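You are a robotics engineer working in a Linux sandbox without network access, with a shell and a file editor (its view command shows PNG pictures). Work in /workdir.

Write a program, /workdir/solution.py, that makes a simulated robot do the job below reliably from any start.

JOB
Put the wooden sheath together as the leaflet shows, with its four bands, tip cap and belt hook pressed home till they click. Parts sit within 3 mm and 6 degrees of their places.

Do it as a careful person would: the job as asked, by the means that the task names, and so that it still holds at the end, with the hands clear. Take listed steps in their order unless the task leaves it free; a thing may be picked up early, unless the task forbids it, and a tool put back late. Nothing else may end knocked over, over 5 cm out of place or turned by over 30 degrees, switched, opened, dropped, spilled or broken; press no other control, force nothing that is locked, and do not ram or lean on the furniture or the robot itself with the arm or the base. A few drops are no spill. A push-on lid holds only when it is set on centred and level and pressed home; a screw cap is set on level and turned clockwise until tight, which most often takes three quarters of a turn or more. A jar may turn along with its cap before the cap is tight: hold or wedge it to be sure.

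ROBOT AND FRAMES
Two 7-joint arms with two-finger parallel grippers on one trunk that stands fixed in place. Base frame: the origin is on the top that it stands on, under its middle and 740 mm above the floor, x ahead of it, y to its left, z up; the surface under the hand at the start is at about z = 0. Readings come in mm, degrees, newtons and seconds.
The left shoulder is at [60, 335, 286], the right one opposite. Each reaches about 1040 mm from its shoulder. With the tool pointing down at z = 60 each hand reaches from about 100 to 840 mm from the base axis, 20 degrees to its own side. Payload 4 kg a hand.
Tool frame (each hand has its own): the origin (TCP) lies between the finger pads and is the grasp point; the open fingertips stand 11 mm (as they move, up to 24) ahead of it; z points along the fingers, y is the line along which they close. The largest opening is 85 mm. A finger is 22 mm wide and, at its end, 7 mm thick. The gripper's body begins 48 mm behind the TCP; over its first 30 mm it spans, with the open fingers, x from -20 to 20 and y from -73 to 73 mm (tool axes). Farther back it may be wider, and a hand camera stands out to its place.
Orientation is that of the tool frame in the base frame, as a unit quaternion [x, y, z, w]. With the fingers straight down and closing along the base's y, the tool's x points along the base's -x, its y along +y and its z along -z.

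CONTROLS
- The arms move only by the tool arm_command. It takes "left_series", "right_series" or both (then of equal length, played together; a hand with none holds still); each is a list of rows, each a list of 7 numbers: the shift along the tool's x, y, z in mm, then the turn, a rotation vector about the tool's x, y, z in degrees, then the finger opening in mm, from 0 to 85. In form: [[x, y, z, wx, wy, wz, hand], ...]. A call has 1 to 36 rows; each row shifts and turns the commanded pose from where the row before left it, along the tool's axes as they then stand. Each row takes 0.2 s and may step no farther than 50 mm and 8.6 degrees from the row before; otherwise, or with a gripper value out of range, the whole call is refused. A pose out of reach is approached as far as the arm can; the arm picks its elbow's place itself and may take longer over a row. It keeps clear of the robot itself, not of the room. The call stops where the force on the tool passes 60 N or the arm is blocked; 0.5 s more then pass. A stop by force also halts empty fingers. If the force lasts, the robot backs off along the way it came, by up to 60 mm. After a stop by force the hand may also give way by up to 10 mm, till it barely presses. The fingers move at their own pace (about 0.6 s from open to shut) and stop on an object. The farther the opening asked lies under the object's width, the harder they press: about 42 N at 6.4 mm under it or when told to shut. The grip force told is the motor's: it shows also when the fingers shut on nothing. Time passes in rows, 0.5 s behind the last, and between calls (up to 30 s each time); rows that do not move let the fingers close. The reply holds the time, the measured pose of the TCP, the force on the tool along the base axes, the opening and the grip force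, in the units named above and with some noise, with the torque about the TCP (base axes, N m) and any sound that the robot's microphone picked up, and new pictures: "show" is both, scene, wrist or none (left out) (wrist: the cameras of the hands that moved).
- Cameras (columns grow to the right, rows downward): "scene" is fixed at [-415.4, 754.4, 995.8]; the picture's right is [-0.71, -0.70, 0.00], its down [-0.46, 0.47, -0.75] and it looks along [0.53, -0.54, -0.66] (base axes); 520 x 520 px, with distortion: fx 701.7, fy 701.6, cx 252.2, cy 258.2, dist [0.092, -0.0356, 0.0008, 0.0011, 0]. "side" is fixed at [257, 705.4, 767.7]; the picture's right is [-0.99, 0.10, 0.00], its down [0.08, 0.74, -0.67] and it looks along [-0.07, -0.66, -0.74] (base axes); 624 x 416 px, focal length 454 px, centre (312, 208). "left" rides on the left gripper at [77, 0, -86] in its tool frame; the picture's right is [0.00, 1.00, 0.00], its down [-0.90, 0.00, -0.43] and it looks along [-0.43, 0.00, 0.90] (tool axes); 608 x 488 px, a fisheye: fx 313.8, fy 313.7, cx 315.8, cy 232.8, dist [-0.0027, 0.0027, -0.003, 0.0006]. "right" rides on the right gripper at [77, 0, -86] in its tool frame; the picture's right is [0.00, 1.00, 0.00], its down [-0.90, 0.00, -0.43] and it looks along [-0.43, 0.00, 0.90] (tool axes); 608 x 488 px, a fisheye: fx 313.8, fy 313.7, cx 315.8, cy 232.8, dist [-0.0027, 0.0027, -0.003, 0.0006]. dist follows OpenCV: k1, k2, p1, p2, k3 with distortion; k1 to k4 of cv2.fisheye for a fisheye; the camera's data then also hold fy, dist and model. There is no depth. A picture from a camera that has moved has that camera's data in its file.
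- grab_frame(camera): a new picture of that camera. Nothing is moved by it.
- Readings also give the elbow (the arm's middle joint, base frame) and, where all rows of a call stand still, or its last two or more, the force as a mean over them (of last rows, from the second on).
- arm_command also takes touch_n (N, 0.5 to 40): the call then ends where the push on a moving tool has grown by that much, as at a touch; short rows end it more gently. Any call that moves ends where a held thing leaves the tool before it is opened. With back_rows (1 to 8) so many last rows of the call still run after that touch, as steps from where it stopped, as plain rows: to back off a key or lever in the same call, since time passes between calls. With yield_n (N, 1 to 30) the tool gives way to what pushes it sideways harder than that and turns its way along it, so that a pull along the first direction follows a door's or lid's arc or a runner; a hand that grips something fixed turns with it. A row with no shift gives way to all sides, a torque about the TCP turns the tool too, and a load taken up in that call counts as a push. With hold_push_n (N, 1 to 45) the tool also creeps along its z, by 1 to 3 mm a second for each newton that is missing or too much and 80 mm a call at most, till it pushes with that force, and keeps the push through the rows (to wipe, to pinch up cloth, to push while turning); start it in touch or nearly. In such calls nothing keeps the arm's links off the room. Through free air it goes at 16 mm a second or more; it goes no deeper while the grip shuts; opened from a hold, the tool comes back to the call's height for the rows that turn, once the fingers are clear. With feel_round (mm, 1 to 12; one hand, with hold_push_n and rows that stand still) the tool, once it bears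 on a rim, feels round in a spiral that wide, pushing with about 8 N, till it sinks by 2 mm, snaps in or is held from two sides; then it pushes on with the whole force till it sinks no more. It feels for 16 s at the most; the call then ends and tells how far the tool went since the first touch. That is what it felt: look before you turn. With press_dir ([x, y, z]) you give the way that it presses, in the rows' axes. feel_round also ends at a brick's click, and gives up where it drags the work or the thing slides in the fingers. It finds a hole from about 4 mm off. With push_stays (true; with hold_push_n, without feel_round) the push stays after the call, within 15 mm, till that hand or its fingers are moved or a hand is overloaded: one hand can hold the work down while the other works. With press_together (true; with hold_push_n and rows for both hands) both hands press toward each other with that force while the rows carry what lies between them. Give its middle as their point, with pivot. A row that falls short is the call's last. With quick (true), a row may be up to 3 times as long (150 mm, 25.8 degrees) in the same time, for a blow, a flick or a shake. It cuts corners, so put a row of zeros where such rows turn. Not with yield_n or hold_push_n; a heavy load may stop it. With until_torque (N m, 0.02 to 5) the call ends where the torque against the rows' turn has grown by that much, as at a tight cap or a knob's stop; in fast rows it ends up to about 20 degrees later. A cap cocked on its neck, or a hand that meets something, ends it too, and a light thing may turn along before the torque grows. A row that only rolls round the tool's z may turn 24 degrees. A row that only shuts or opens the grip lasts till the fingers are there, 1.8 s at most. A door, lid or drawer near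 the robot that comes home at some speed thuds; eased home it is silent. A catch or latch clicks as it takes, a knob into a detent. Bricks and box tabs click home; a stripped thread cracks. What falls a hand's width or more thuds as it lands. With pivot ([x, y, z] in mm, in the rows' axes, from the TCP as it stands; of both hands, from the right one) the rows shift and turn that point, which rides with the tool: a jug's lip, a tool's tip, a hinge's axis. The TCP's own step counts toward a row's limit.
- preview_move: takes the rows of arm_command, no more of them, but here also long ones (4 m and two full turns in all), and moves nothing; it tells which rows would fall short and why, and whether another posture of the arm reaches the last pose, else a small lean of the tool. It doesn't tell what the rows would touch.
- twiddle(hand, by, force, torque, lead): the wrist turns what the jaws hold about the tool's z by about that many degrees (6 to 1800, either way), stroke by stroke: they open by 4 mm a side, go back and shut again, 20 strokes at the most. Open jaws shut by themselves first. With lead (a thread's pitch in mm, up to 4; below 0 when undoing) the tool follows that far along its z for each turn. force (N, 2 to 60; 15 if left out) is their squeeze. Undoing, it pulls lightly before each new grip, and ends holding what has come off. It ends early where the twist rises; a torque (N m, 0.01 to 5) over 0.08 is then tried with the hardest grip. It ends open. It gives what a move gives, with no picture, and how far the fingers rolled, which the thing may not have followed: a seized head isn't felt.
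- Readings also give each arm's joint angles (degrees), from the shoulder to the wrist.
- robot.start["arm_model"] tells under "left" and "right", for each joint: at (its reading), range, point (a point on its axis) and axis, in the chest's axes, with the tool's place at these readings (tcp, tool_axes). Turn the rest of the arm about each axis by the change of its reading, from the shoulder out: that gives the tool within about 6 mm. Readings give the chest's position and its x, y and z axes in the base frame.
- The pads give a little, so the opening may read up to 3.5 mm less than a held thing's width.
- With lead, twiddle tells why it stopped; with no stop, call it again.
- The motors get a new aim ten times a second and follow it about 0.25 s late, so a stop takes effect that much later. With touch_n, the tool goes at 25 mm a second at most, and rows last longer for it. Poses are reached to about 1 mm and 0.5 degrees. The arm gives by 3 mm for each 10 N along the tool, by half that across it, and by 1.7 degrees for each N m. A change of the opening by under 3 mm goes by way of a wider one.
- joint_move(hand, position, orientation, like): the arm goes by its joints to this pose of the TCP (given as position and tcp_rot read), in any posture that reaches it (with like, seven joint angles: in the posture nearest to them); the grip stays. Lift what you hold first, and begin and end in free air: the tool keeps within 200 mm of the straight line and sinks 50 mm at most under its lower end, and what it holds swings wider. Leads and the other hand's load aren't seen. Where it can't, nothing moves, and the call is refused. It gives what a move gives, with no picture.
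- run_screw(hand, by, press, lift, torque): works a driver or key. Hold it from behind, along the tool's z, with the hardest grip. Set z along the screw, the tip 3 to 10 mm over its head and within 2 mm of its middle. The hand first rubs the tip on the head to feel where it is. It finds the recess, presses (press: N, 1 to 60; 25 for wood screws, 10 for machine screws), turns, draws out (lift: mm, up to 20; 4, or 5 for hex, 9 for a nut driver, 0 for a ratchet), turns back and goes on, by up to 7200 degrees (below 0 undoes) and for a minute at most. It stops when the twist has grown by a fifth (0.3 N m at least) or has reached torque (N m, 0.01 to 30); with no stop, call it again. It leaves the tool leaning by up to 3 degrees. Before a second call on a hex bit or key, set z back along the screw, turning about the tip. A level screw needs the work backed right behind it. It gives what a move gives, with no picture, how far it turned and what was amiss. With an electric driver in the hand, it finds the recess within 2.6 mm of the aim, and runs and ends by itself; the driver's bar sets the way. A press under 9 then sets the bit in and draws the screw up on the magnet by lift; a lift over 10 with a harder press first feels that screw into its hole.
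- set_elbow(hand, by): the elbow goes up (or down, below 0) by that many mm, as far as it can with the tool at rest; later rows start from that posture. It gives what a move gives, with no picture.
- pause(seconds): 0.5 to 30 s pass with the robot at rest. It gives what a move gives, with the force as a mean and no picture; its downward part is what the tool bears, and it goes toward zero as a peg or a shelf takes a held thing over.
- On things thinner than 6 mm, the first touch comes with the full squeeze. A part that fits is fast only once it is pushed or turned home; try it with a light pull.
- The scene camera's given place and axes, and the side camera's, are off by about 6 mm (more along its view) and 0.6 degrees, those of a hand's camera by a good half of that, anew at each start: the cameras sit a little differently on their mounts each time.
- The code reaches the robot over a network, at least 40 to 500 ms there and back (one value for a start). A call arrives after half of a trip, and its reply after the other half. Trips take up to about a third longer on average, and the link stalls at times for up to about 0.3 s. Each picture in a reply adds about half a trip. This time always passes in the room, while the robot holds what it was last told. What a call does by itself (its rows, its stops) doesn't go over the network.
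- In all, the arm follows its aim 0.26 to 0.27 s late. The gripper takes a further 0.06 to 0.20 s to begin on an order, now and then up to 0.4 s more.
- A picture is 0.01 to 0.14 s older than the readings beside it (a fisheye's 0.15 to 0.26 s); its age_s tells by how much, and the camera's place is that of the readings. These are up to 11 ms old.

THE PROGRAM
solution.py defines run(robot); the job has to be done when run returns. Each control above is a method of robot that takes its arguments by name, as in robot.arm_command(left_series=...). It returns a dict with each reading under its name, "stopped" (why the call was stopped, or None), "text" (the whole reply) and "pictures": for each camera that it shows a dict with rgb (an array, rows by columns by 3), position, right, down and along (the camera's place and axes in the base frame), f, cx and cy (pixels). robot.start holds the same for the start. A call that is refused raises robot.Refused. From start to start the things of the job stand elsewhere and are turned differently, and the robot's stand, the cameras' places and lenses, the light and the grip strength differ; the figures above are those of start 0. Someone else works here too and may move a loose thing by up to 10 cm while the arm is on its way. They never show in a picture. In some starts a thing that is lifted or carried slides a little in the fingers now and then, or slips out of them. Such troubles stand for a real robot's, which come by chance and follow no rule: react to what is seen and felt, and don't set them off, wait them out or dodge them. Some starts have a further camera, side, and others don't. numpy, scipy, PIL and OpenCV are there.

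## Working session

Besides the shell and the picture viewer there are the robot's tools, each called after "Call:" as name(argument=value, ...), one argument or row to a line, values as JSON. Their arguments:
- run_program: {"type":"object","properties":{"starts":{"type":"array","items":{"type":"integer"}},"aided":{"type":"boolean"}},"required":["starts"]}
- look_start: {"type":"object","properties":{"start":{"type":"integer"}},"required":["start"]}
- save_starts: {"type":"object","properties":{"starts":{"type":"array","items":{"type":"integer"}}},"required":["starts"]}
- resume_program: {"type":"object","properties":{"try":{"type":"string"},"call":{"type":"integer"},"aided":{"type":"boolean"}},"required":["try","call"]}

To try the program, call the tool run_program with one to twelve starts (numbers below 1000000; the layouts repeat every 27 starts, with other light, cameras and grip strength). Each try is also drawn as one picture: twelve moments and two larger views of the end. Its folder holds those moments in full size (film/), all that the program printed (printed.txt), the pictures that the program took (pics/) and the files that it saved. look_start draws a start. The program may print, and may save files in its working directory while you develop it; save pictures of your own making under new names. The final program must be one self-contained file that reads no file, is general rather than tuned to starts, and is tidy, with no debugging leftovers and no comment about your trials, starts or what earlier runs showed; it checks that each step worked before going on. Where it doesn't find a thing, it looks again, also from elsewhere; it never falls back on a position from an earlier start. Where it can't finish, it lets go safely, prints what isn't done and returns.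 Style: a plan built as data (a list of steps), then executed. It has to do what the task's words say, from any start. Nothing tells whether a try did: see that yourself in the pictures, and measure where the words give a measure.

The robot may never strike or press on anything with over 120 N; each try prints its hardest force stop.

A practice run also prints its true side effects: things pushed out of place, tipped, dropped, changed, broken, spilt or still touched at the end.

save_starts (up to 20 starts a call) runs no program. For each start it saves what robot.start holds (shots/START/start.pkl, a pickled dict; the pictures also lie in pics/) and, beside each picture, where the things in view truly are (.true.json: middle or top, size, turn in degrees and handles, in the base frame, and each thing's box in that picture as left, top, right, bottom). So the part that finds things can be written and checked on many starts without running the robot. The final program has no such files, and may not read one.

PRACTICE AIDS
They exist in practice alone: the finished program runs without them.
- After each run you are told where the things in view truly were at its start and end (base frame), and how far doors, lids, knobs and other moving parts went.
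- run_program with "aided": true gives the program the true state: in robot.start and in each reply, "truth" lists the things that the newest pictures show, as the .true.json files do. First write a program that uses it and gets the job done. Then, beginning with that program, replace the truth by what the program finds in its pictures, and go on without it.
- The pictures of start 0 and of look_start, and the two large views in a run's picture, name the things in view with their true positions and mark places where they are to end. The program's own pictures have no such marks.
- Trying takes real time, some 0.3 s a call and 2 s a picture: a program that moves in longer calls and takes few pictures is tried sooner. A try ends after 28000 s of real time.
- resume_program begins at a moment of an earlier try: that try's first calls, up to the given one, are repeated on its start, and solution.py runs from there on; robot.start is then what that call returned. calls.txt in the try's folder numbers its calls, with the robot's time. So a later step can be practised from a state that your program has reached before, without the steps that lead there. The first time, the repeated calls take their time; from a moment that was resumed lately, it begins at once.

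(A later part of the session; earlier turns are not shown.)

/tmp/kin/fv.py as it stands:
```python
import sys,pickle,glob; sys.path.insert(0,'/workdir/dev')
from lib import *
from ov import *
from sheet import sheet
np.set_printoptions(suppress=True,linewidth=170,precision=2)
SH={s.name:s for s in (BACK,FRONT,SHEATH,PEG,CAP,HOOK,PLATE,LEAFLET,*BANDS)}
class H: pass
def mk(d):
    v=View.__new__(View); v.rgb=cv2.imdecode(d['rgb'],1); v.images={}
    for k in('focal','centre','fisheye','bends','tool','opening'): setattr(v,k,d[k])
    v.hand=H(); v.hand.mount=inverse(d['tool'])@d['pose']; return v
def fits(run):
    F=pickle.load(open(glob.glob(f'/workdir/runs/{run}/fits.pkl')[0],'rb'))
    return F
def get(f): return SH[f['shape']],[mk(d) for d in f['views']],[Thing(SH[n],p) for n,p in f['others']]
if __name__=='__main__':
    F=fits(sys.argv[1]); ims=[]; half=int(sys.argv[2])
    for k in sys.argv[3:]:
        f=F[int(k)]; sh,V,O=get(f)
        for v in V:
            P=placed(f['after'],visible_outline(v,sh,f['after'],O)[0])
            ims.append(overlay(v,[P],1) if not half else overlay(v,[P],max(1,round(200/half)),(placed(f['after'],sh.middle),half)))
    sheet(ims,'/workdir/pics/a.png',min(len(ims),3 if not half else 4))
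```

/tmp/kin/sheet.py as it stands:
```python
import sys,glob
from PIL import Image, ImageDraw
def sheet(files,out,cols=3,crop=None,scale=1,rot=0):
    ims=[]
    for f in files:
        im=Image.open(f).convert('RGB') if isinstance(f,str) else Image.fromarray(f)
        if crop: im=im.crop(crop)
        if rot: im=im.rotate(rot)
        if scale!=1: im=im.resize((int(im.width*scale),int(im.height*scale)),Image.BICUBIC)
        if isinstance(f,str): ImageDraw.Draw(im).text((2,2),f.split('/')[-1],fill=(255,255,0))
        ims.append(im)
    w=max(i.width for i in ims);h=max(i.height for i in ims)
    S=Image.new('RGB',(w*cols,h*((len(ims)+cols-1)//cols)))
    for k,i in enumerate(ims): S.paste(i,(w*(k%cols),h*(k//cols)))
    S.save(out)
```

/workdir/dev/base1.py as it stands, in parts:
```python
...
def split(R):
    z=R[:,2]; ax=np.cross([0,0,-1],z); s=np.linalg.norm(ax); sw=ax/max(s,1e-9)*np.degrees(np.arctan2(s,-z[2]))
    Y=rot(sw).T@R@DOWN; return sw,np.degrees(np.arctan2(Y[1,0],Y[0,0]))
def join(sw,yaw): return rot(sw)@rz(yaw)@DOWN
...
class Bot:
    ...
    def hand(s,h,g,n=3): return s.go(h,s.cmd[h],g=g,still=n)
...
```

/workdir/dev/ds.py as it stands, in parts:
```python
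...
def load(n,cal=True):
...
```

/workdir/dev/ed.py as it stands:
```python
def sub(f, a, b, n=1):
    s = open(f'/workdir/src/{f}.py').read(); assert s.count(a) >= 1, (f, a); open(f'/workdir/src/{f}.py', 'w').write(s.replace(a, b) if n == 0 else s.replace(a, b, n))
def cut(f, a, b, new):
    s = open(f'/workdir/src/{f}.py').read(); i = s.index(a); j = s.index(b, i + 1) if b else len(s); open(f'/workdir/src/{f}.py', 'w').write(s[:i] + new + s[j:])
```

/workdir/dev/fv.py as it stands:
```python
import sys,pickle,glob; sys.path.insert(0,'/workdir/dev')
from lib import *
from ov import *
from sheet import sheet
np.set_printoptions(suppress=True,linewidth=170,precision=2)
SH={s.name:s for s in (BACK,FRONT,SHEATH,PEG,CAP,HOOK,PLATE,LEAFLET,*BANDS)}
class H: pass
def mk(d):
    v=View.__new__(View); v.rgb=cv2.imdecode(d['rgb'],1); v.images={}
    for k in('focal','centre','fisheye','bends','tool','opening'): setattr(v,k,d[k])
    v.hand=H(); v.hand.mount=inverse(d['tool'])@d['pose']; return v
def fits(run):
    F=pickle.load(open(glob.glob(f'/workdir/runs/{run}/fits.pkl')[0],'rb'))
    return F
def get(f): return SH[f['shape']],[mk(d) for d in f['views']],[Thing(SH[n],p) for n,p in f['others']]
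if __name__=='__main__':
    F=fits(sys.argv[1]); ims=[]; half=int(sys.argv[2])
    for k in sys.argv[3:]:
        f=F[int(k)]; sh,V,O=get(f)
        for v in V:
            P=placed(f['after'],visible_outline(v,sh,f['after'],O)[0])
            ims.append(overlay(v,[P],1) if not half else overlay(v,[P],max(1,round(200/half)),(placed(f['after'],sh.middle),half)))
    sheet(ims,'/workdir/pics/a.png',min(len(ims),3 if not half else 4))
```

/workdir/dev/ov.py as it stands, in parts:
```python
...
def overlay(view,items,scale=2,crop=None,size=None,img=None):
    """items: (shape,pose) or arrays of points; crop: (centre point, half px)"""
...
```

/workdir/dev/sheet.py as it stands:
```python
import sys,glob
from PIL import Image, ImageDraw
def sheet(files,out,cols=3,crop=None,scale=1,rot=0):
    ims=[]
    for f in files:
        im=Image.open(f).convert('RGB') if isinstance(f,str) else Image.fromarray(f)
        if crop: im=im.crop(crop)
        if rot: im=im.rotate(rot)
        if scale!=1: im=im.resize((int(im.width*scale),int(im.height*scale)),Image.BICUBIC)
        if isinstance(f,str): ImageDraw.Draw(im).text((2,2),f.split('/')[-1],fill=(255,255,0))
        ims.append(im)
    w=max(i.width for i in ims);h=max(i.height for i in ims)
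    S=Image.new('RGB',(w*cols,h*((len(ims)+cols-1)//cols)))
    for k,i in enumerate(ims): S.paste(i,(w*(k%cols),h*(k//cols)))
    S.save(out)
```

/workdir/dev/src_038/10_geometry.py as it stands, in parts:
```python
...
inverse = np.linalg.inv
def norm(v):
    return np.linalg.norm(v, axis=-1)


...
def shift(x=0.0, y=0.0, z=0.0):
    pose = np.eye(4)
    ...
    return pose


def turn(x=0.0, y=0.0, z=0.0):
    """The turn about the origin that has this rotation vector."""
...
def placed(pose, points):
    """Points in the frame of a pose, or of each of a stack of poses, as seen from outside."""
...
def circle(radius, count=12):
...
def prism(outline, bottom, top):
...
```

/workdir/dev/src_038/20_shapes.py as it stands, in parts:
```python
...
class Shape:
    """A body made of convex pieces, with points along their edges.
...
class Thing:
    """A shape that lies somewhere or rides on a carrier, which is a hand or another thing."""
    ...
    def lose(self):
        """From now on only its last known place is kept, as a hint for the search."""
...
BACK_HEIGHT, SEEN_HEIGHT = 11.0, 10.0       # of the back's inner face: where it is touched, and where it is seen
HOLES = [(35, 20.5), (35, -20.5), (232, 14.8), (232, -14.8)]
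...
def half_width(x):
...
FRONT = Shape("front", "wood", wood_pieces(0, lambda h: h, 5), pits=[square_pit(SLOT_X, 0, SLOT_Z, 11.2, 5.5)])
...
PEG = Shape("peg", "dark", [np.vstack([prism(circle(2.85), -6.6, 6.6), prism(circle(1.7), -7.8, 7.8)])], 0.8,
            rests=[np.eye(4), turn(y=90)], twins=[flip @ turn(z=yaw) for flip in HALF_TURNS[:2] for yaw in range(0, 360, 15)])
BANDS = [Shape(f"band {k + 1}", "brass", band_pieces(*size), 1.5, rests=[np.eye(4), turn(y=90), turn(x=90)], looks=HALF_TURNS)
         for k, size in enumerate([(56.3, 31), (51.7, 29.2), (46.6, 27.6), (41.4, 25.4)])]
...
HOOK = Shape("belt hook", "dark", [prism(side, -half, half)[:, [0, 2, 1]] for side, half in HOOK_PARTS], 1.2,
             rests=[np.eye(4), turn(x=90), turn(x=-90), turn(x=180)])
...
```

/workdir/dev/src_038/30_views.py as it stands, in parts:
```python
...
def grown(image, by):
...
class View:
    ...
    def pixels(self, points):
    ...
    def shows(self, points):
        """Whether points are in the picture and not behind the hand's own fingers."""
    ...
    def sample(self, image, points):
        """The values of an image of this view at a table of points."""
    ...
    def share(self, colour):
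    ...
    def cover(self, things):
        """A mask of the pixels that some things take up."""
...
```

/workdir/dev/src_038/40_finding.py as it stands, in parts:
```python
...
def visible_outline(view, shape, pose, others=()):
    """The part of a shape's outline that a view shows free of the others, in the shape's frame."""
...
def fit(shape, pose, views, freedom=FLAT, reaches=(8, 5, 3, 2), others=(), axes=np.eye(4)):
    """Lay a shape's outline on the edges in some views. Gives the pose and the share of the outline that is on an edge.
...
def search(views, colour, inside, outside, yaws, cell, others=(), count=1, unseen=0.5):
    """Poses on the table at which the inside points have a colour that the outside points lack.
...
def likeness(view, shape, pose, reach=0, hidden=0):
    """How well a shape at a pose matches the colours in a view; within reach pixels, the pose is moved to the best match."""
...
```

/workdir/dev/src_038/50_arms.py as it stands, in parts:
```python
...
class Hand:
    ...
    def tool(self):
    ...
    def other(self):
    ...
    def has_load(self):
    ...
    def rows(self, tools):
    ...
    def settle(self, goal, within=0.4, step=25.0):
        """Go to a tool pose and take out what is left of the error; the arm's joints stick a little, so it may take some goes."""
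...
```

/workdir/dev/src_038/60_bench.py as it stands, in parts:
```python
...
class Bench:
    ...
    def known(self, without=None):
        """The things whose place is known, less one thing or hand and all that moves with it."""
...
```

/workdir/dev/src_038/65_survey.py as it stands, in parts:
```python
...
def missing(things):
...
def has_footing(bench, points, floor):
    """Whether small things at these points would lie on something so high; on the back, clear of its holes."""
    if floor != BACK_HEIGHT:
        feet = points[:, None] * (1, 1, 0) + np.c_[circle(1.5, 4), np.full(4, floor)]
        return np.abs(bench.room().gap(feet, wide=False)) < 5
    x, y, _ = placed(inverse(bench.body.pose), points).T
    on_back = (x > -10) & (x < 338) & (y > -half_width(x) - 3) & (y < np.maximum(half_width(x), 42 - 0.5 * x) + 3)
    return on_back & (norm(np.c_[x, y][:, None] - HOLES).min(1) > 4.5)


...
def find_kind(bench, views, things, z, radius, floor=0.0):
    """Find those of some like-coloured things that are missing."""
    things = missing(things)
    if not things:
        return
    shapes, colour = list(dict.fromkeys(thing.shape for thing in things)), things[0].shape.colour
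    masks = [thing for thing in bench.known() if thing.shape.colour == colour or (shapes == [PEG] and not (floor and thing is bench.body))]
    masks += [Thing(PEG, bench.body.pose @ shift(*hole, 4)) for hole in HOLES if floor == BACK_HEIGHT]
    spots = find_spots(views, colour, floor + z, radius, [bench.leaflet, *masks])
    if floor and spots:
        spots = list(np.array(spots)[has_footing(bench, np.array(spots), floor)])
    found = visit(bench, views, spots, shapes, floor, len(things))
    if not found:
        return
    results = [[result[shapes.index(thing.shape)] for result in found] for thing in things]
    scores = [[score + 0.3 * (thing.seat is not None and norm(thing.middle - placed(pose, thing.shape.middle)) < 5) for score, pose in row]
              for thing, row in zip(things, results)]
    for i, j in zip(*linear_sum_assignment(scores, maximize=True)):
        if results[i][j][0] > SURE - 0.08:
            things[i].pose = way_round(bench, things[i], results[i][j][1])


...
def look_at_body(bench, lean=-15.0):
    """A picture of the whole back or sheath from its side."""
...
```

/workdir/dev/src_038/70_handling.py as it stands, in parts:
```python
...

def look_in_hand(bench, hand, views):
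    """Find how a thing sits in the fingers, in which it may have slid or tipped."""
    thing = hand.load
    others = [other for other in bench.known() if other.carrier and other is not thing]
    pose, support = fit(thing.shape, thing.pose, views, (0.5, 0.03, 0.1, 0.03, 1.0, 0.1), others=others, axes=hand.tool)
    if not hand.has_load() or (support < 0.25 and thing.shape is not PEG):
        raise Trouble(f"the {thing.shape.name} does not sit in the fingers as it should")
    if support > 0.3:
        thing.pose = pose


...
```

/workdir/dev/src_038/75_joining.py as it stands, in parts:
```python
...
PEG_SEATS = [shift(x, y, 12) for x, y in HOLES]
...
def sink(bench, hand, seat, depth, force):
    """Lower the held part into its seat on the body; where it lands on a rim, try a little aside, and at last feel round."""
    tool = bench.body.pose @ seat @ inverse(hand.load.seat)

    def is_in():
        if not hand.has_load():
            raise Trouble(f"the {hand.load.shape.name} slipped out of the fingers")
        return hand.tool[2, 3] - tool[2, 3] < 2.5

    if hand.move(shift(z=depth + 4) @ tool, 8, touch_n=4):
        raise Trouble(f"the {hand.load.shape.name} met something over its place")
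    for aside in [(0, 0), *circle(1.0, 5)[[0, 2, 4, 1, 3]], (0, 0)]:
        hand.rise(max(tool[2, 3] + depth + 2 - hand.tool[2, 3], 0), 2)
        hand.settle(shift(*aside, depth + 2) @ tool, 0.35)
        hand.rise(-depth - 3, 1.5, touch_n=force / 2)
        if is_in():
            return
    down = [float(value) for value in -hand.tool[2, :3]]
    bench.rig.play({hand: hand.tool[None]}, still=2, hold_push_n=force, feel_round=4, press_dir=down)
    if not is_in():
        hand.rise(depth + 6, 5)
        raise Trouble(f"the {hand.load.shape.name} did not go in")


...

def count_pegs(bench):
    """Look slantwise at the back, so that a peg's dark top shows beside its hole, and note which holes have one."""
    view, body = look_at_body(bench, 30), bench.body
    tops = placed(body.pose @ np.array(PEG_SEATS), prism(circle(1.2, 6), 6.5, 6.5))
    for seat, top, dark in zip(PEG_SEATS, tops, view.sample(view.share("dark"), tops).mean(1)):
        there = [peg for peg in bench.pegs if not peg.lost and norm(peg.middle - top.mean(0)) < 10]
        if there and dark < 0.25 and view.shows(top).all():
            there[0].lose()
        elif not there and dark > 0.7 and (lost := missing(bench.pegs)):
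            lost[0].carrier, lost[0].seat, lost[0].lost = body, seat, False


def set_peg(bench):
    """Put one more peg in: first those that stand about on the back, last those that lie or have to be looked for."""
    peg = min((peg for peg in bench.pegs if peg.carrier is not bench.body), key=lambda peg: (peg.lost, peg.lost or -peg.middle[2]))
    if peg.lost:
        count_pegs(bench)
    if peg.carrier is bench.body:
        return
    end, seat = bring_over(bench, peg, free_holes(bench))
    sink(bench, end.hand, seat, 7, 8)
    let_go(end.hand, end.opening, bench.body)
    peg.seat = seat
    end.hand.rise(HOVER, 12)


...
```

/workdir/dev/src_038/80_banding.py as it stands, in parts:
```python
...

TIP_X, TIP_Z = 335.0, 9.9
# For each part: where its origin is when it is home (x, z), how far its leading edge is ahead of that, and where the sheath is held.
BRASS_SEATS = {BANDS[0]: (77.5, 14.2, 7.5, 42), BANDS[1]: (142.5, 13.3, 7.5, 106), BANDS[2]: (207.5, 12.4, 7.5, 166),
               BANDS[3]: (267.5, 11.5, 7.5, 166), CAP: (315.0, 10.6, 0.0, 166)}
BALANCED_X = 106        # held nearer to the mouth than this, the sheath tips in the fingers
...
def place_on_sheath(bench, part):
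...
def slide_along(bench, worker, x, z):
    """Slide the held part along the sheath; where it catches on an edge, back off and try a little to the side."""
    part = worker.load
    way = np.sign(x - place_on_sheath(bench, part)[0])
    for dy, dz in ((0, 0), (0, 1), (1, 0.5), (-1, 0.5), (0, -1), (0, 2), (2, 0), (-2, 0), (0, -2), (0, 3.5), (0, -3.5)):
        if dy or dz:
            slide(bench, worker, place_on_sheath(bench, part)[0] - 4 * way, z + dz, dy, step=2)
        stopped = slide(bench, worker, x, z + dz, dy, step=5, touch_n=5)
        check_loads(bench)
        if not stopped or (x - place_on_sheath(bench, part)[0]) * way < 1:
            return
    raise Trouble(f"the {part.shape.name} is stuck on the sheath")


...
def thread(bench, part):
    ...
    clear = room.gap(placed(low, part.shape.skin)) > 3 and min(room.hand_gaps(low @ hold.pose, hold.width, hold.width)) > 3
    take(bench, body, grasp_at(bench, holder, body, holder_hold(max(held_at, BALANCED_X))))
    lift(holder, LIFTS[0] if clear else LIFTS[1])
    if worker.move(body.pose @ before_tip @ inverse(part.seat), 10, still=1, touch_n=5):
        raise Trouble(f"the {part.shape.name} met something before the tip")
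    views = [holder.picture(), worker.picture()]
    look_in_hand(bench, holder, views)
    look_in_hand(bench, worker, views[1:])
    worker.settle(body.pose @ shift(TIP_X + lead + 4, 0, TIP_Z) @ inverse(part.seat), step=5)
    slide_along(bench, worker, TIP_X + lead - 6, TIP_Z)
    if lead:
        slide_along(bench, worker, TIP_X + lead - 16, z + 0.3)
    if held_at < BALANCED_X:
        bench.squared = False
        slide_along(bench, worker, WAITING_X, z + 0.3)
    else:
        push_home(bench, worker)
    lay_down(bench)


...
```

```bash
cd /workdir; for r in 038_start143:20 035_start2:20 038_start157:21 035_start18:26; do grep -A14 "fit#${r#*:} " runs/${r%:*}/trace.txt | grep -m1 -B1 let_go | cut -c1-120; done; cat > dev/t3.py <<'E'
from fv import *
import glob
ims=[]; rows=[]
for run in sorted(glob.glob('/workdir/runs/03[3-8]_*')):
    try: F=fits(run.split('/')[-1])
    except: continue
    L=open(run+'/trace.txt').read().split('\n')
    for i,l in enumerate(L):
        if l.startswith('    pegs'):
            k=int(re.search(r'fit#(\d+)',L[i-1]).group(1)); f=F[k]; sh,V,O=get(f); view=V[0]; B=f['after']; out=[]
            for seat in PEG_SEATS:
                top=placed(B@seat,prism(circle(1.2,6),6.5,6.5)); dark=view.sample(view.share('dark'),top[None]).mean()
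                mask=grown(view.cover([Thing(PEG,B@seat)]),3)
                ring=placed(B@seat,prism(np.vstack([circle(r,24) for r in (5,7,9,11,13)]),0,0)); loc=placed(inverse(B),ring)
                ring=ring[np.abs(loc[:,1])<half_width(loc[:,0])-1]
                stray=view.sample(view.share('dark')*(1-mask),ring[None]).mean()
                lk=likeness(view,PEG,B@seat,2)[0]
                out.append((dark,stray,lk)); rows.append((dark,stray,lk,run[-12:],k,overlay(view,[ring[:0]],3,(placed(B@seat,(0,0,3)),22))))
rows.sort(key=lambda r:-r[1])
A=np.array([r[:3] for r in rows]); print(len(A)); print(np.percentile(A,(0,2,5,25,50,75,90,95,100),axis=0).T)
for r in rows[:22]: print(np.array(r[:3]),r[3],r[4])
low=sorted(rows[22:],key=lambda r:r[0])[:11]
for r in low: print('low',np.array(r[:3]),r[3],r[4])
sheet([r[-1] for r in rows[:22]+low],'/workdir/pics/a.png',11)
E
cd dev; OMP_NUM_THREADS=1 python t3.py
```

```text
      285 l [340.0 -75.2  34.7] F [ 0.2 -0.6 -0.4] T [ -1 -18  -4] w 49.3 touch 
  let_go @285 left F [ 0.2 -0.6 -0.4]
      274 l [222.5 151.5  37.8] F [-1.0 -0.3  0.6] T [14 -4  5] w 49.1 touch 
  let_go @274 left F [-1.0 -0.3  0.6]
      307 l [219.9  88.4  34.8] F [-0.2  0.7 -0.5] T [-12   2   2] w 49.0 touch ['row 8 (left hand): force']
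  let_go @307 left F [-0.2  0.7 -0.5]
      361 l [230.1 -23.2  34.4] F [-0.5  0.0  0.2] T [-30   2  -6] w 53.3 touch ['row 8 (left hand): force']
  let_go @361 left F [-0.5  0.0  0.2]bash:  4106 Killed                     OMP_NUM_THREADS=1 python t3.py
```

View /workdir/pics/a.png

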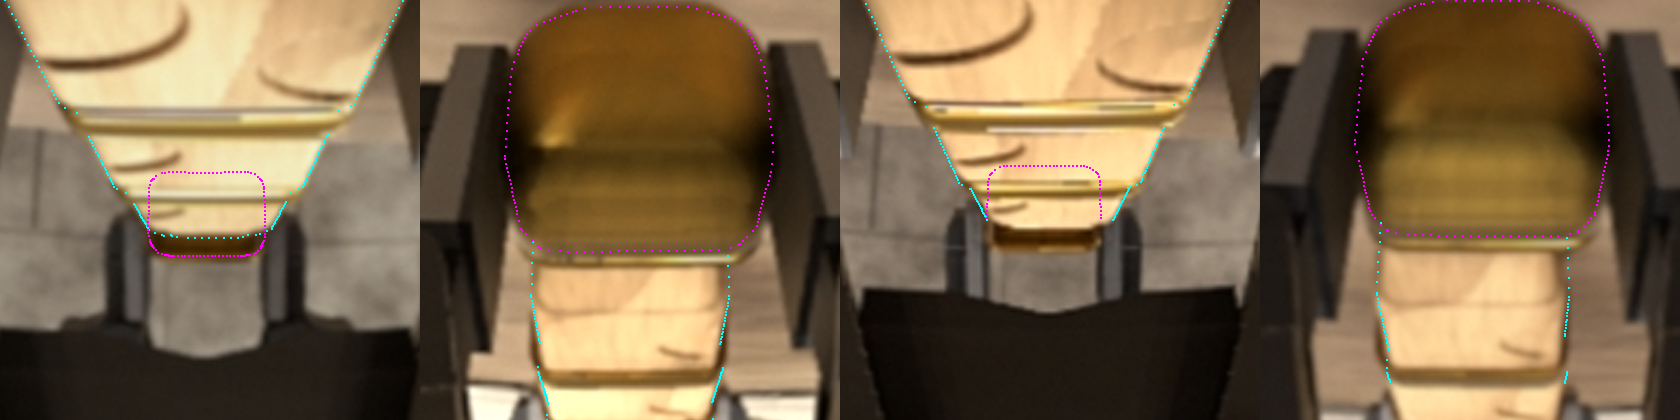

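```bash
cd /workdir/dev; python - <<'E'
s=open('t3.py').read()
s=s.replace("overlay(view,[ring[:0]],3,(placed(B@seat,(0,0,3)),22))","cv2.resize(cv2.getRectSubPix(view.rgb,(44,44),tuple(map(float,view.pixels(placed(B@seat,(0,0,3)))))),None,fx=3,fy=3,interpolation=cv2.INTER_CUBIC)")
open('t3.py','w').write(s)
E
OMP_NUM_THREADS=1 python t3.py
```

```text
344
[[ 0.    0.    0.    0.79  0.89  0.96  0.99  1.    1.  ]
 [ 0.    0.    0.    0.    0.    0.    0.    0.02  0.06]
 [-0.    0.03  0.09  0.32  0.41  0.5   0.53  0.55  0.64]]
[0.99 0.06 0.27] 038_start151 30
[1.   0.05 0.28] 038_start151 35
[0.92 0.05 0.36] 038_start151 72
[0.99 0.05 0.25] 038_start151 29
[1.   0.04 0.23] 038_start151 43
[0.99 0.03 0.49] 038_start151 43
[1.   0.03 0.46] 038_start151 30
[0.91 0.03 0.27] 038_start151 57
[0.91 0.03 0.26] 038_start151 63
[1.   0.03 0.23] 038_start151 39
[0.26 0.03 0.24] 038_start151 68
[0.02 0.03 0.25] 038_start151 30
[0.99 0.03 0.41] 038_start151 29
[0.99 0.02 0.43] 038_start151 68
[0.05 0.02 0.26] 038_start151 29
[1.   0.02 0.2 ] 038_start151 53
[1.   0.02 0.54] 038_start151 57
[1.   0.02 0.64] s/033_start8 18
[0.9  0.01 0.56] 038_start151 53
[0.93 0.01 0.57] 038_start151 72
[0.98 0.01 0.48] 038_start151 53
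[1.   0.01 0.48] 038_start151 18
low [0.   0.   0.03] s/033_start7 15
low [0.   0.   0.03] s/036_start7 15
low [0.   0.   0.03] /033_start16 25
low [0.   0.   0.02] /033_start14 16
low [0.   0.   0.03] /033_start16 15
low [0.   0.   0.11] /033_start16 16
low [0.   0.   0.11] /033_start16 17
low [0.   0.   0.11] /033_start16 24
low [0.   0.   0.09] /033_start16 26
low [0.   0.   0.11] /033_start16 33
low [0.   0.   0.06] /035_start14 17
```

View /workdir/pics/a.png

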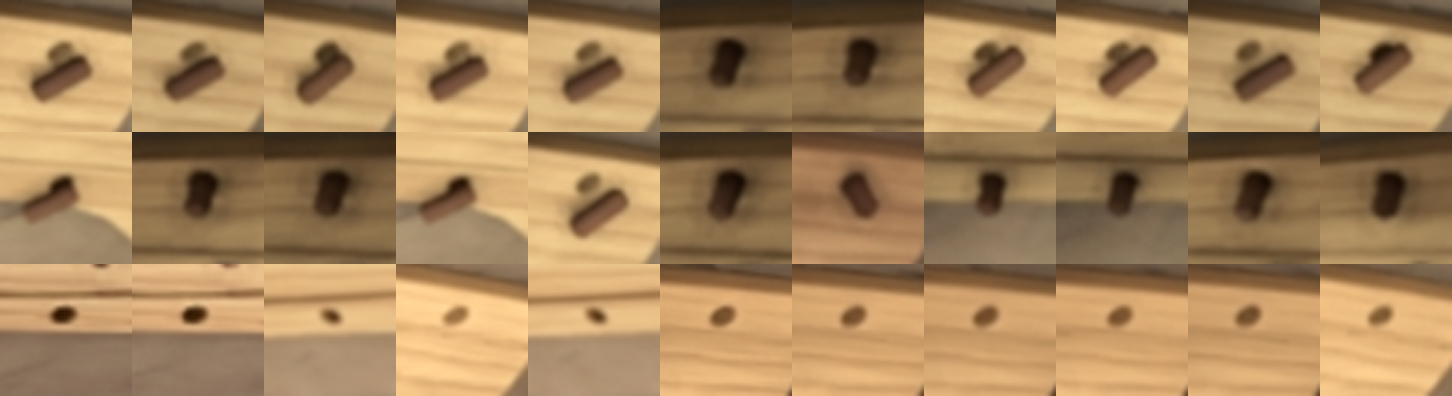

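```bash
cd /workdir/dev; cat > t3.py <<'E'
from fv import *
import glob
ims=[]; rows=[]
STUB=Shape("stub","dark",[np.vstack([prism(circle(2.85),-2,6.6),prism(circle(1.7),7.8,7.8)])],0.5)
for run in sorted(glob.glob('/workdir/runs/03[1-8]_*')):
    try: F=fits(run.split('/')[-1])
    except: continue
    L=open(run+'/trace.txt').read().split('\n')
    for i,l in enumerate(L):
        if l.startswith('    pegs'):
            k=int(re.search(r'fit#(\d+)',L[i-1]).group(1)); f=F[k]; sh,V,O=get(f); view=V[0]; B=f['after']; out=[]
            for seat in PEG_SEATS:
                top=placed(B@seat,prism(circle(1.2,6),6.5,6.5)); dark=view.sample(view.share('dark'),top[None]).mean()
                lk=likeness(view,STUB,B@seat,2)[0]
                su=fit(STUB,B@seat,[view],(0.3,0.3,0.01,0.001,0.001,0.001),(3,2))[1]
                rows.append((dark,lk,su,(lk+su)/2,run[-12:],k,cv2.resize(cv2.getRectSubPix(view.rgb,(36,36),tuple(map(float,view.pixels(placed(B@seat,(0,0,3)))))),None,fx=3,fy=3,interpolation=cv2.INTER_CUBIC)))
pickle.dump(rows,open('/tmp/rows.pkl','wb'))
R=sorted([r for r in rows if r[0]>0.25],key=lambda r:r[2])[:28]+sorted([r for r in rows if r[0]<=0.25],key=lambda r:-r[2])[:14]
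ims=[]
for r in R:
    im=r[-1].copy(); cv2.putText(im,f'{r[0]*99:.0f} {r[1]*100:.0f} {r[2]*100:.0f}',(2,102),0,0.5,(0,0,255),1); ims.append(im)
sheet(ims,'/workdir/pics/a.png',14); print(len(rows))
E
OMP_NUM_THREADS=1 python t3.py
```

```text
344
```

View /workdir/pics/a.png

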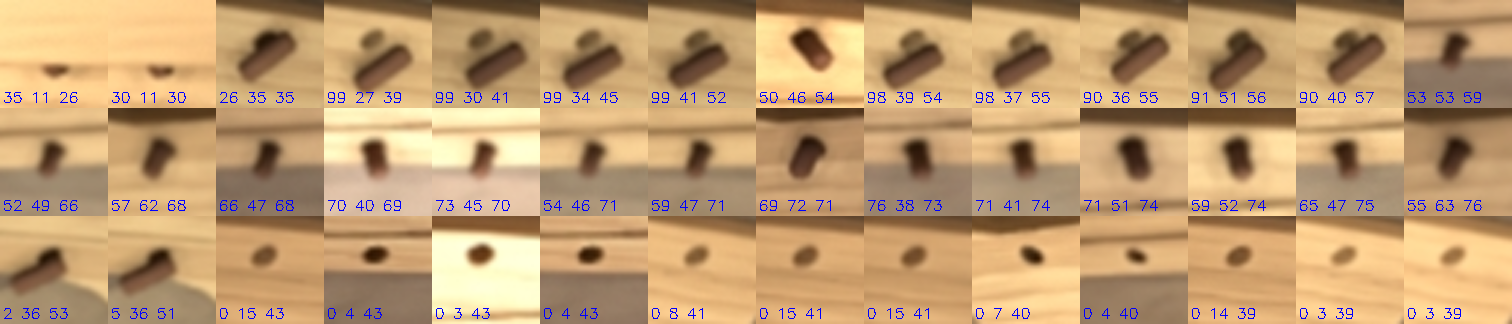

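```bash
cd /workdir/dev; sed -i 's/lk=likeness(view,STUB,B@seat,2)\[0\]/lk,P=likeness(view,STUB,B@seat,2)/; s/su=fit(STUB,B@seat,\[view\],(0.3,0.3,0.01,0.001,0.001,0.001),(3,2))\[1\]/su=fit(STUB,B@seat,[view],reaches=(3,2))[1]/' t3.py; OMP_NUM_THREADS=1 python t3.py
```

```text
344
```

View /workdir/pics/a.png

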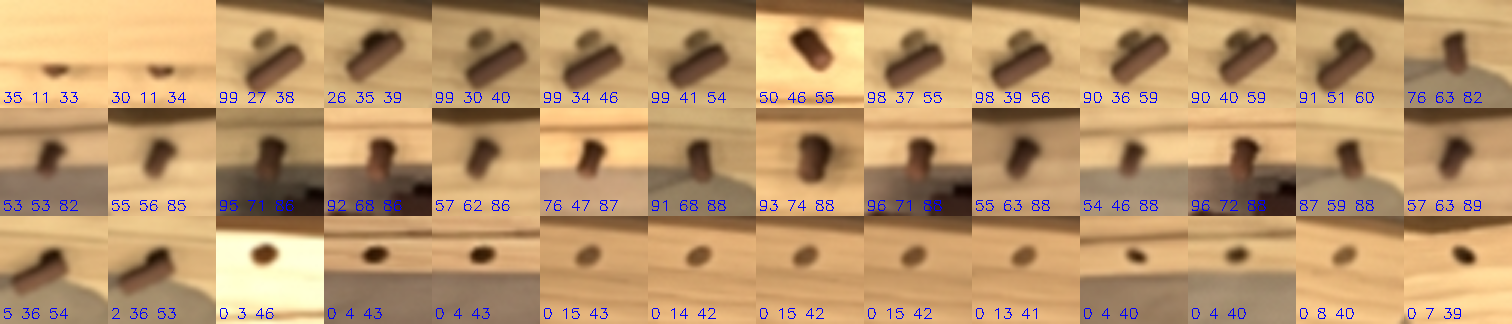

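```bash
cd /workdir/dev; python - <<'E'
from fv import *
rows=pickle.load(open('/tmp/rows.pkl','rb'))
i=[i for i,r in enumerate(rows) if abs(r[0]*99-50)<1 and r[2]<0.6][0]; r=rows[i]; print(r[:6],[np.round(q[:3],2) for q in rows[i//4*4:i//4*4+4]])
run=re.search(r'0\d\d_start\d+',r[4]).group(0); f=fits(run)[r[5]]; sh,V,O=get(f); view=V[0]; B=f['after']
STUB=Shape("stub","dark",[np.vstack([prism(circle(2.85),-2,6.6),prism(circle(1.7),7.8,7.8)])],0.5)
ims=[]
for seat in PEG_SEATS:
    p,s=fit(STUB,B@seat,[view],reaches=(3,2)); ims.append(overlay(view,[placed(p,visible_outline(view,STUB,p)[0])],8,(placed(p,(0,0,3)),18)))
    for rad in (2.4,2.6,2.85,3.0):
        S=Shape("stub","dark",[np.vstack([prism(circle(rad),-2,6.6),prism(circle(1.7),7.8,7.8)])],0.5); print(rad,round(fit(S,B@seat,[view],reaches=(4,3,2))[1],2),end='; ')
    print()
sheet(ims,'/workdir/pics/a.png',4)
E
```

```text
(np.float32(0.50798213), 0.45925286412239075, 0.5507283189550926, 0.5049905915387416, '038_start144', 39) [array([0.92, 0.64, 0.95]), array([0.77, 0.47, 0.87]), array([0.51, 0.46, 0.55]), array([0.87, 0.57, 0.95])]
2.4 0.92; 2.6 0.99; 2.85 0.94; 3.0 0.96; 
2.4 0.96; 2.6 0.94; 2.85 0.88; 3.0 0.92; 
2.4 0.58; 2.6 0.56; 2.85 0.54; 3.0 0.55; 
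2.4 0.97; 2.6 0.97; 2.85 0.92; 3.0 0.94; 
```

View /workdir/pics/a.png

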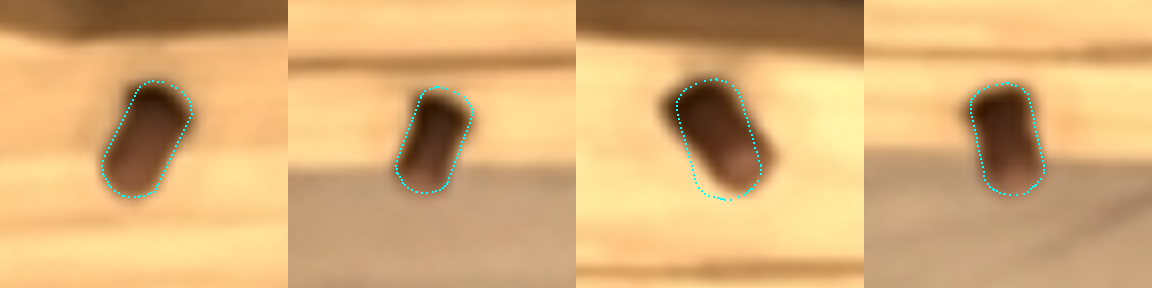

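```bash
cd /workdir/dev; python - <<'E'
s=open('t3.py').read()
s=s.replace("su=fit(STUB,B@seat,[view],reaches=(3,2))[1]","su=max(fit(STUB,B@seat@turn(*lean),[view],reaches=(3,2))[1] for lean in [(0,0),*circle(10,6)])")
open('t3.py','w').write(s)
E
OMP_NUM_THREADS=1 python t3.py
```

```text
344
```

View /workdir/pics/a.png

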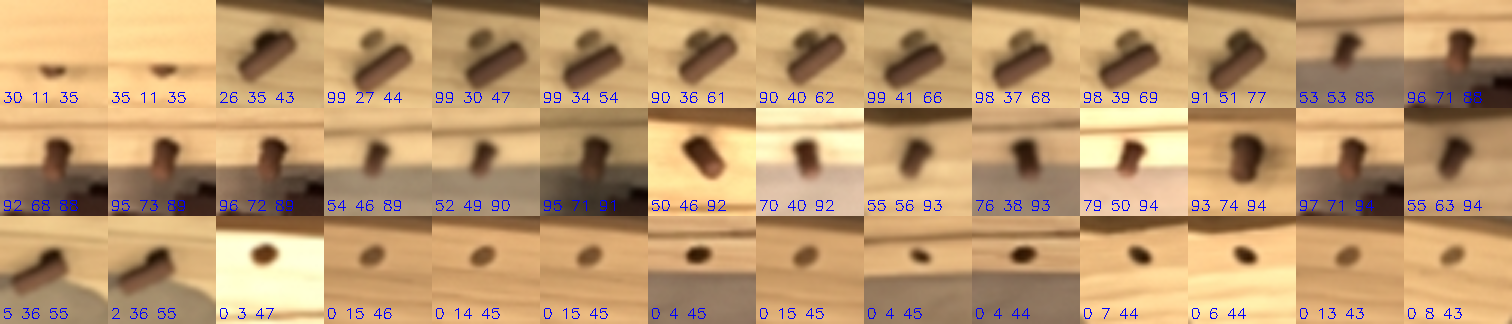

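```bash
cd /workdir/dev; cat kin.py; cat ed.py; wc -l stub.py
```

```text
"""kinematic rehearsal of the whole plan: kin.py MODE seeds..."""
import sys,pickle,glob,time,io,contextlib; sys.path.insert(0,'/workdir/dev')
import lib as L
from stub import *
class KS(Stub):
    def __init__(s,n):
        super().__init__(n); s.n=n; s.start['left_joint angles']=s.state['left_joint angles']=[0,20,0,90,0,60,0]; s.minw={'left':0,'right':0}; s.state.update({'text':'','stopped':None}); s.calls=0
        for h in s.minw: s.state[h+'_mean force']=[0,0,0]
    def arm_command(s,**kw):
        st=super().arm_command(**kw); s.calls+=1
        for h in s.minw:
            if h+'_series' in kw:
                st[h+'_gripper_width']=max(st[h+'_gripper_width'],s.minw[h])
        return st
    def set_elbow(s,**kw): return s.state
def rest_pose(shape,c,yaw,k=0,floor=0): return shift(c[0],c[1],floor)@turn(z=yaw)@shape.rests[k]
def lay_out(b,n,rng,mode):
    T=truth(n); b.note_leaflet(leaflet(n)); d=90*round(heading(b.leaflet.pose)/90); near=lambda y:d+wrap(2*(y-d))/2
    pegs=list(b.pegs)
    for t in T:
        nm,c,y=t['name'],t['centre'],t['yaw']
        if 'back' in nm: b.body.pose=rest_pose(BACK,c,near(y+14))
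        elif 'front' in nm: b.front.pose=rest_pose(FRONT,c,near(y))
        elif 'peg' in nm: pegs.pop().pose=rest_pose(PEG,c,(y+100)*(t["tilt"]>45),int(t['tilt']>45),11*(c[2]>15))
        elif 'band' in nm: k={58:0,53:1,48:2,43:3}[int(max(t['size']))]; b.brass[k].pose=rest_pose(BANDS[k],c,near(y+38*(k==3)))
        elif 'cap' in nm: b.brass[4].pose=rest_pose(CAP,c,near(y+12))
        elif 'hook' in nm: b.hook.pose=rest_pose(HOOK,c,y+180*rng.integers(2),int(t['tilt']>45))
    fs=sorted(glob.glob(f'/workdir/runs/0[23]*_start{n}/state_*'))
    if fs:
        S=pickle.load(open(sorted([f for f in fs if f.split('/')[-2]==fs[-1].split('/')[-2]],key=lambda s:int(s.split('_')[-1][:-4]))[0],'rb'))['things']
        if S[12][1] is not None: b.plate.pose=S[12][1]
        if S[0][1] is not None and norm(S[0][1][:3,3]-b.body.pose[:3,3])<25: b.body.pose=S[0][1]
    def free(t,pose): r=b.room(t); P=placed(pose,t.shape.skin); return r.gap(P,False)>-0.5 and r.wall_gap(P).min()>20 and P[:,0].min()>0
    PY={0:390,2:390,3:390,10:390,23:390,13:340,22:340,4:290,5:290,19:290,21:290,24:290,15:240,25:240,18:240,7:190,17:190}
    b.plate.pose=shift(272.4-50*(n==7),PY[n]) if n in PY else shift(109.8,-27.7)@turn(z=90) if n in (8,11,20) else shift(890.7,27.7)@turn(z=-90)
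    for p in pegs:
        while True:
            q=b.body.pose@shift(rng.uniform(-150,200),rng.uniform(-120,200))@PEG.rests[0]
            if free(p,q): p.pose=q; break
    note=''
    if mode:
        for t in rng.choice([b.body,b.front,b.hook,*b.pegs,*b.brass],3,replace=False):
            if t is b.body and any(p.middle[2]>15 for p in b.pegs): continue
            for _ in range(50):
                c=t.middle+np.r_[unit(rng.normal(size=2))*rng.uniform(20,100),0]
                if mode==1: q=rest_pose(t.shape,c,heading(t.pose)+rng.uniform(-40,40)) if t.shape is not PEG else rest_pose(PEG,c,0)
                else:
                    c=c+(np.array([400,0,0])-c)*rng.uniform()*(t.shape.colour!='wood')
                    q=rest_pose(t.shape,c,rng.uniform(-180,180) if t.shape.colour!='wood' else heading(t.pose)+rng.uniform(-30,30),rng.integers(len(t.shape.rests)))
                    q=q@shift(*t.shape.middle)@t.shape.looks[rng.integers(len(t.shape.looks))]@shift(*-t.shape.middle)
                if free(t,q): t.pose=q; note+=f' {t.shape.name}@{t.middle.round().astype(int).tolist()}'; break
    return note
LOG=[]; real={k:getattr(L,k) for k in('close_on','take','put_down','make_plan')}
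def close_on(b,h,t,hold): b.rig.robot.minw[h.name]=hold.width; real['close_on'](b,h,t,hold)
real["let_go"]=L.let_go
def let_go(h,*a): h.rig.robot.minw[h.name]=0; real["let_go"](h,*a)
L.let_go=let_go
def shove(b,w,f): b.rig.clicks+=1; return True
def take(b,t,g): real['take'](b,t,g); LOG.append((t.shape.name,g))
def afresh(b): b.stand_chosen=False
def look_at(b): L.look_at_body(b)
def press_down(h,f): h.rig.clicks+=1
L.close_on,L.shove,L.take,L.start_afresh,L.look_over,L.press_down=close_on,shove,take,afresh,look_at,press_down
L.confirm=L.look_in_hand=lambda *a,**k:None; L.find_room=lambda b:b.note_leaflet(leaflet(b.rig.robot.n));
def nudge(b,t):
    r=real['nudge'](b,t)
    if t.lost: t.pose=shift(*(b.active.tool[:3,3]-t.middle)*0)@shift(*W[0]*35)@t.pose
    print('nudged',r,t.shape.name,t.middle.round(),W[0].round(1)); return r
real['snatch']=L.snatch
def snatch(b,t):
    m=t.middle; r=real['snatch'](b,t); t.lost=False; print('snatched',r,t.shape.name,m.round(),t.middle.round()); return r
L.snatch=snatch; _lift=L.lift
def lift(h,by):
    if h.rig.robot.minw[h.name]==0: h.rig.robot.minw[h.name]=h.grasp.hold.width
    return _lift(h,by)
L.lift=lift
W=[np.zeros(3)]; real['nudge']=L.nudge; L.nudge=nudge; _mv=L.Hand.move
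def mv(h,g,step=25.,**k):
    if k.get('touch_n')==8: W[0]=unit(g[:3,3]-h.tool[:3,3])
    return _mv(h,g,step,**k)
L.Hand.move=mv; L.Hand.picture=lambda h:True; L.count_pegs=lambda b:L.look_at_body(b,30)
def rehearse(seed,mode,verbose=False):
    n=seed%27; rng=np.random.default_rng(seed); robot=KS(n); LOG.clear(); info={'note':''}
    def survey(b):
        info['b']=b; info['note']=lay_out(b,n,rng,mode); b.surveyed=True
        for t in [b.hook,*b.pegs,*b.brass]:
            if not(b.look(t.middle,175) or b.look(t.middle,260)): print('no look',t.shape.name,t.middle)
    L.survey=survey; L.MOST_TRIES=7; t0=time.time(); out=io.StringIO()
    with contextlib.redirect_stdout(sys.stdout if verbose else out): L.run(robot)
    import collections; c=collections.Counter(n for n,_ in LOG)
    lines=[l[:60] for l in out.getvalue().strip().split('\n') if 'put together' not in l]
    print(seed,n,'OK ' if 'put together' in out.getvalue() else 'FAIL',f'{time.time()-t0:.0f}s rows {robot.rows} takes',' '.join(f'{c[s.name]}' for s in(PEG,BACK,FRONT,SHEATH,*BANDS,CAP,HOOK)),f'worst {max([0]+[g.cost for _,g in LOG]):.1f}',list(dict.fromkeys(lines)),info['note'] if lines else '',flush=True)
    return info['b']
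if __name__=='__main__':
    for s in sys.argv[2:]: rehearse(int(s),int(sys.argv[1]))
def sub(f, a, b, n=1):
    s = open(f'/workdir/src/{f}.py').read(); assert s.count(a) >= 1, (f, a); open(f'/workdir/src/{f}.py', 'w').write(s.replace(a, b) if n == 0 else s.replace(a, b, n))
def cut(f, a, b, new):
    s = open(f'/workdir/src/{f}.py').read(); i = s.index(a); j = s.index(b, i + 1) if b else len(s); open(f'/workdir/src/{f}.py', 'w').write(s[:i] + new + s[j:])
31 stub.py
```

```bash
cd /workdir; cat > dev/slips.py <<'E'
import glob,re,sys,collections
N=collections.Counter(); S=collections.Counter()
for d in sorted(glob.glob('/workdir/runs/'+sys.argv[1])):
    try: L=open(d+'/trace.txt').read().split('\n')
    except: continue
    held={}; out=[]; step=''; t=0
    for i,l in enumerate(L):
        if l.startswith('=='): step=l[3:].split(' @')[0]; t=re.search(r't=(\d+)',l).group(1)
        m=re.match(r'  take @(\d+) (.*?) (left|right)',l)
        if m: held[m.group(3)[0]]=m.group(2); N[m.group(2)]+=1
        if 'left the tool' in l:
            h=re.search(r'\((left|right) hand\): the held',l).group(1)[0]; c=l.split()[0]
            if not out or out[-1][0]!=c: out.append((c,held.get(h),t,round(float(re.search(r'(\S+)\] F',l).group(1))))); S[held.get(h)]+=1
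    if out: print(d[-12:].replace('start',''),' '.join(f'{n}@{t}s/z{z}' for c,n,t,z in out))
print({k:(S[k],N[k]) for k in N})
E
python dev/slips.py '03[1-8]_*'
```

```text
s/031_2 peg@259s/z82
s/031_3 peg@308s/z78
s/031_8 band 2@596s/z75
s/033_0 band 3@971s/z70
/033_14 peg@261s/z76
/033_15 band 2@838s/z69
s/033_2 band 2@696s/z66 band 2@875s/z82
/033_20 front@314s/z68 front@341s/z68 band 2@819s/z68 tip cap@1177s/z70
s/033_3 tip cap@864s/z70
s/033_7 band 3@1166s/z160
/035_14 peg@357s/z83 front@498s/z80
/035_18 band 2@1137s/z70
s/035_2 sheath@455s/z66
/035_20 band 1@358s/z79
s/035_3 sheath@1121s/z72
/036_13 front@363s/z80
/036_14 band 4@994s/z114 tip cap@1422s/z72
/036_17 peg@340s/z76 band 4@972s/z70
/036_18 sheath@806s/z72
s/036_2 peg@265s/z80 sheath@887s/z72
s/036_7 tip cap@1356s/z75 sheath@1549s/z66
/038_14 tip cap@1016s/z70
038_144 sheath@398s/z66 band 2@800s/z77 tip cap@1200s/z115
038_150 band 3@688s/z82 band 4@814s/z72
038_151 sheath@404s/z68
038_158 band 2@656s/z84 band 2@729s/z160 belt hook@1537s/z80
038_161 band 1@400s/z101 band 1@472s/z97 band 3@1253s/z80 band 3@1338s/z94 band 3@1438s/z113
{'peg': (6, 305), 'front': (4, 74), 'sheath': (7, 425), 'band 1': (3, 77), 'band 2': (9, 101), 'band 3': (6, 100), 'band 4': (3, 64), 'tip cap': (6, 83), 'belt hook': (1, 47), 'back': (0, 11)}
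```

```bash
cd /workdir/dev; cat > /tmp/e.py <<'E'
from ed import *
# a click counts as being in
sub('75_joining','''    tool = bench.body.pose @ seat @ inverse(hand.load.seat)

    def is_in():''','''    tool, clicks = bench.body.pose @ seat @ inverse(hand.load.seat), bench.rig.clicks

    def is_in():''')
sub('75_joining','return hand.tool[2, 3] - tool[2, 3] < 2.5','return bench.rig.clicks > clicks or hand.tool[2, 3] - tool[2, 3] < 2.5')
# pegs
cut('75_joining','def count_pegs','def set_peg','''def count_pegs(bench):
    """Look slantwise at the back, so that a peg's upper half shows beside its hole, and note which holes have one."""
    view, body = look_at_body(bench, 30), bench.body
    for seat in PEG_SEATS:
        pose = body.pose @ seat
        support = max(fit(PEG_TOP, pose @ turn(*lean), [view], reaches=(3, 2))[1] for lean in [(0, 0), *circle(10, 6)])
        there = [peg for peg in bench.pegs if not peg.lost and norm(peg.middle - pose[:3, 3]) < 4]
        if there and support < 0.73 and view.shows(placed(pose, PEG_TOP.points)).all():
            there[0].lose()
        elif not there and support > 0.8 and (lost := missing(bench.pegs)):
            lost[0].carrier, lost[0].seat, lost[0].lost = body, seat, False


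''')
sub('20_shapes','BANDS = [','''PEG_TOP = Shape("peg's upper half", "dark", [np.maximum(PEG.points, (-9, -9, -2))], 0.5)
BANDS = [''')
sub('65_survey','''    """Whether small things at these points would lie on something so high; on the back, clear of its holes."""''','''    """Whether small things at these points would lie on something so high; what stands on the back has to be clear of its holes."""''')
sub('65_survey','x, y, _ = placed(inverse(bench.body.pose), points).T','x, y, z = placed(inverse(bench.body.pose), points).T')
sub('65_survey','return on_back & (norm(np.c_[x, y][:, None] - HOLES).min(1) > 4.5)','return on_back & ((z < BACK_HEIGHT + 5) | (norm(np.c_[x, y][:, None] - HOLES).min(1) > 4.5))')
sub('65_survey','has_footing(bench, np.array(spots), floor)','has_footing(bench, np.array(spots) * (1, 1, 0), floor)')
# in-hand fit
cut('70_handling','def look_in_hand','    if not hand.has_load() or (support','''def look_in_hand(bench, hand, views):
    """Find how a thing sits in the fingers. A far slide is hard to see, so it is believed only where it fits clearly better."""
    thing = hand.load
    others = [other for other in bench.known() if other.carrier and other is not thing]
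    pose, support = fit(thing.shape, thing.pose, views, (0.5, 0.03, 0.1, 0.03, 1.0, 0.1), others=others, axes=hand.tool)
    if thing.shape in (FRONT, HOOK):
        slid = fit(thing.shape, thing.pose, views, (3, 0.2, 3, 0.2, 4, 0.2), (8, 5, 3, 2, 2), others, hand.tool)
        pose, support = slid if slid[1] > support + 0.08 else (pose, support)
''')
# cap
cut('80_banding','    worker.settle(body.pose @ shift(TIP_X + lead + 4','    if held_at < BALANCED_X','''    entry = TIP_Z if lead else CAP_ENTRY_Z
    worker.settle(body.pose @ shift(TIP_X + lead + 4, 0, entry) @ inverse(part.seat), step=5)
    slide_along(bench, worker, TIP_X + lead - 8, entry)
    if lead:
        slide_along(bench, worker, TIP_X + lead - 16, z + 0.3)
''')
sub('80_banding','TIP_X, TIP_Z = 335.0, 9.9\n','''TIP_X, TIP_Z = 335.0, 9.9
CAP_ENTRY_Z = 8.0       # the cap has little play and only the tip's upper edge is rounded to lead it in, so it is aimed low
''')
sub('80_banding','((0, 0), (0, 1), (1, 0.5), (-1, 0.5), (0, -1), (0, 2), (2, 0), (-2, 0), (0, -2), (0, 3.5), (0, -3.5))','((0, 0), (0, 1), (0, -1.2), (1, 0.5), (-1, 0.5), (0, -2.4), (0, 2), (2, 0), (-2, 0), (0, -3.6), (0, 3.5))')
sub('80_banding','if not stopped or (x - place_on_sheath(bench, part)[0]) * way < 1:','if (x - place_on_sheath(bench, part)[0]) * way < (1 if stopped else 5):')
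E
python /tmp/e.py; cd ..; grep -B3 -A12 -m2 "slide_along.*-> 81.5" runs/038_start146/trace.txt | cut -c1-140; grep -h -A8 "slide_along.*-> 81.5" runs/03[68]_start*/trace.txt | grep "shove" | cut -c1-60 | tr '\n' ';'
```

```text
      settle x2 [-0.2 -0.4  0.2] [ 0.1  0.2 -0.0]
      384 r [ 412.0 -147.5   26.2] F [ 0.2  0.3 -0.3] T [1 3 0] w 74.7 touch 
      settle x1 [-0.3 -0.2  0.0] [-0.1 -0.1  0.1]
  slide_along @387 [180.5  -0.2  14.3] -> 81.5 14.2
      388 r [414.6 -50.3  24.8] F [-0.4 -0.5  0.1] T [ 1 -2  2] w 57.6 touch 
  let_go @388 left F [ 0.6 -0.1 -1.0]
      392 l [415.3  59.2  26.9] F [ 0.8  0.3 -0.2] T [ 2  3 -2] w 0.0 touch 
  push_home @392 
  shove @392 6 from [80.8  0.3 12.5]
      393 r [414.5 -50.4  24.9] F [ 0.1  0.0 -1.0] T [1 0 0] w 57.6  
      394 r [413.7 -38.5  24.5] F [-0.7 -0.5 -0.5] T [8 0 3] w 57.6 touch ['heard: snap', 'row 22 (right hand): force']
  lay_down @394 
      395 r [412.6 -48.4  24.9] F [-0.5  1.6 -0.5] T [ 5 -1 -1] w 57.6 touch 
      396 r [413.1 -48.3  24.3] F [-1.4 -1.1  4.0] T [6 5 2] w 57.6 touch 
  let_go @396 right F [-1.4 -1.1  4.0]
== slide band 2 on @398 t=571 cpu=21
  shove @370 6 from [81.1  1.4 14.6];  shove @376 6 from [83.1 -2.1 15.8];  shove @443 6 from [80.2 -0.0 15.0];  shove @503 6 from [81.1 -1.3 14.0];  shove @506 6 from [82.3 -0.5 13.3];  shove @420 6 from [81.6  0.7 16.0];  shove @445 6 from [85.2  0.9 15.7];  shove @404 6 from [82.3 -1.4 13.6];  shove @590 6 from [81.0  1.5 13.7];  shove @380 6 from [81.1  0.3 13.0];  shove @359 6 from [80.7 -1.7 15.4];  shove @552 6 from [82.7  1.2 17.7];  shove @396 6 from [80.5  1.2 13.9];  shove @464 6 from [81.7  0.9 11.8];  shove @416 6 from [80.4 -0.4 14.2];  shove @573 6 from [82.4  0.4 15.2];  shove @392 6 from [80.8  0.3 12.5];  shove @383 6 from [82.4  0.2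 13.3];  shove @363 6 from [81.5 -0.3 13.7];  shove @358 6 from [85.6  0.8 15.5];  shove @421 6 from [84.5  0.1 15.8];  shove @459 6 from [80.4 -1.4 12.6];  shove @457 6 from [90.5  0.5 14.2];  shove @718 6 from [81.6  0.1 15.9];Traceback (most recent call last):
  File "/tmp/e.py", line 1, in <module>
    from ed import *
ModuleNotFoundError: No module named 'ed'
```

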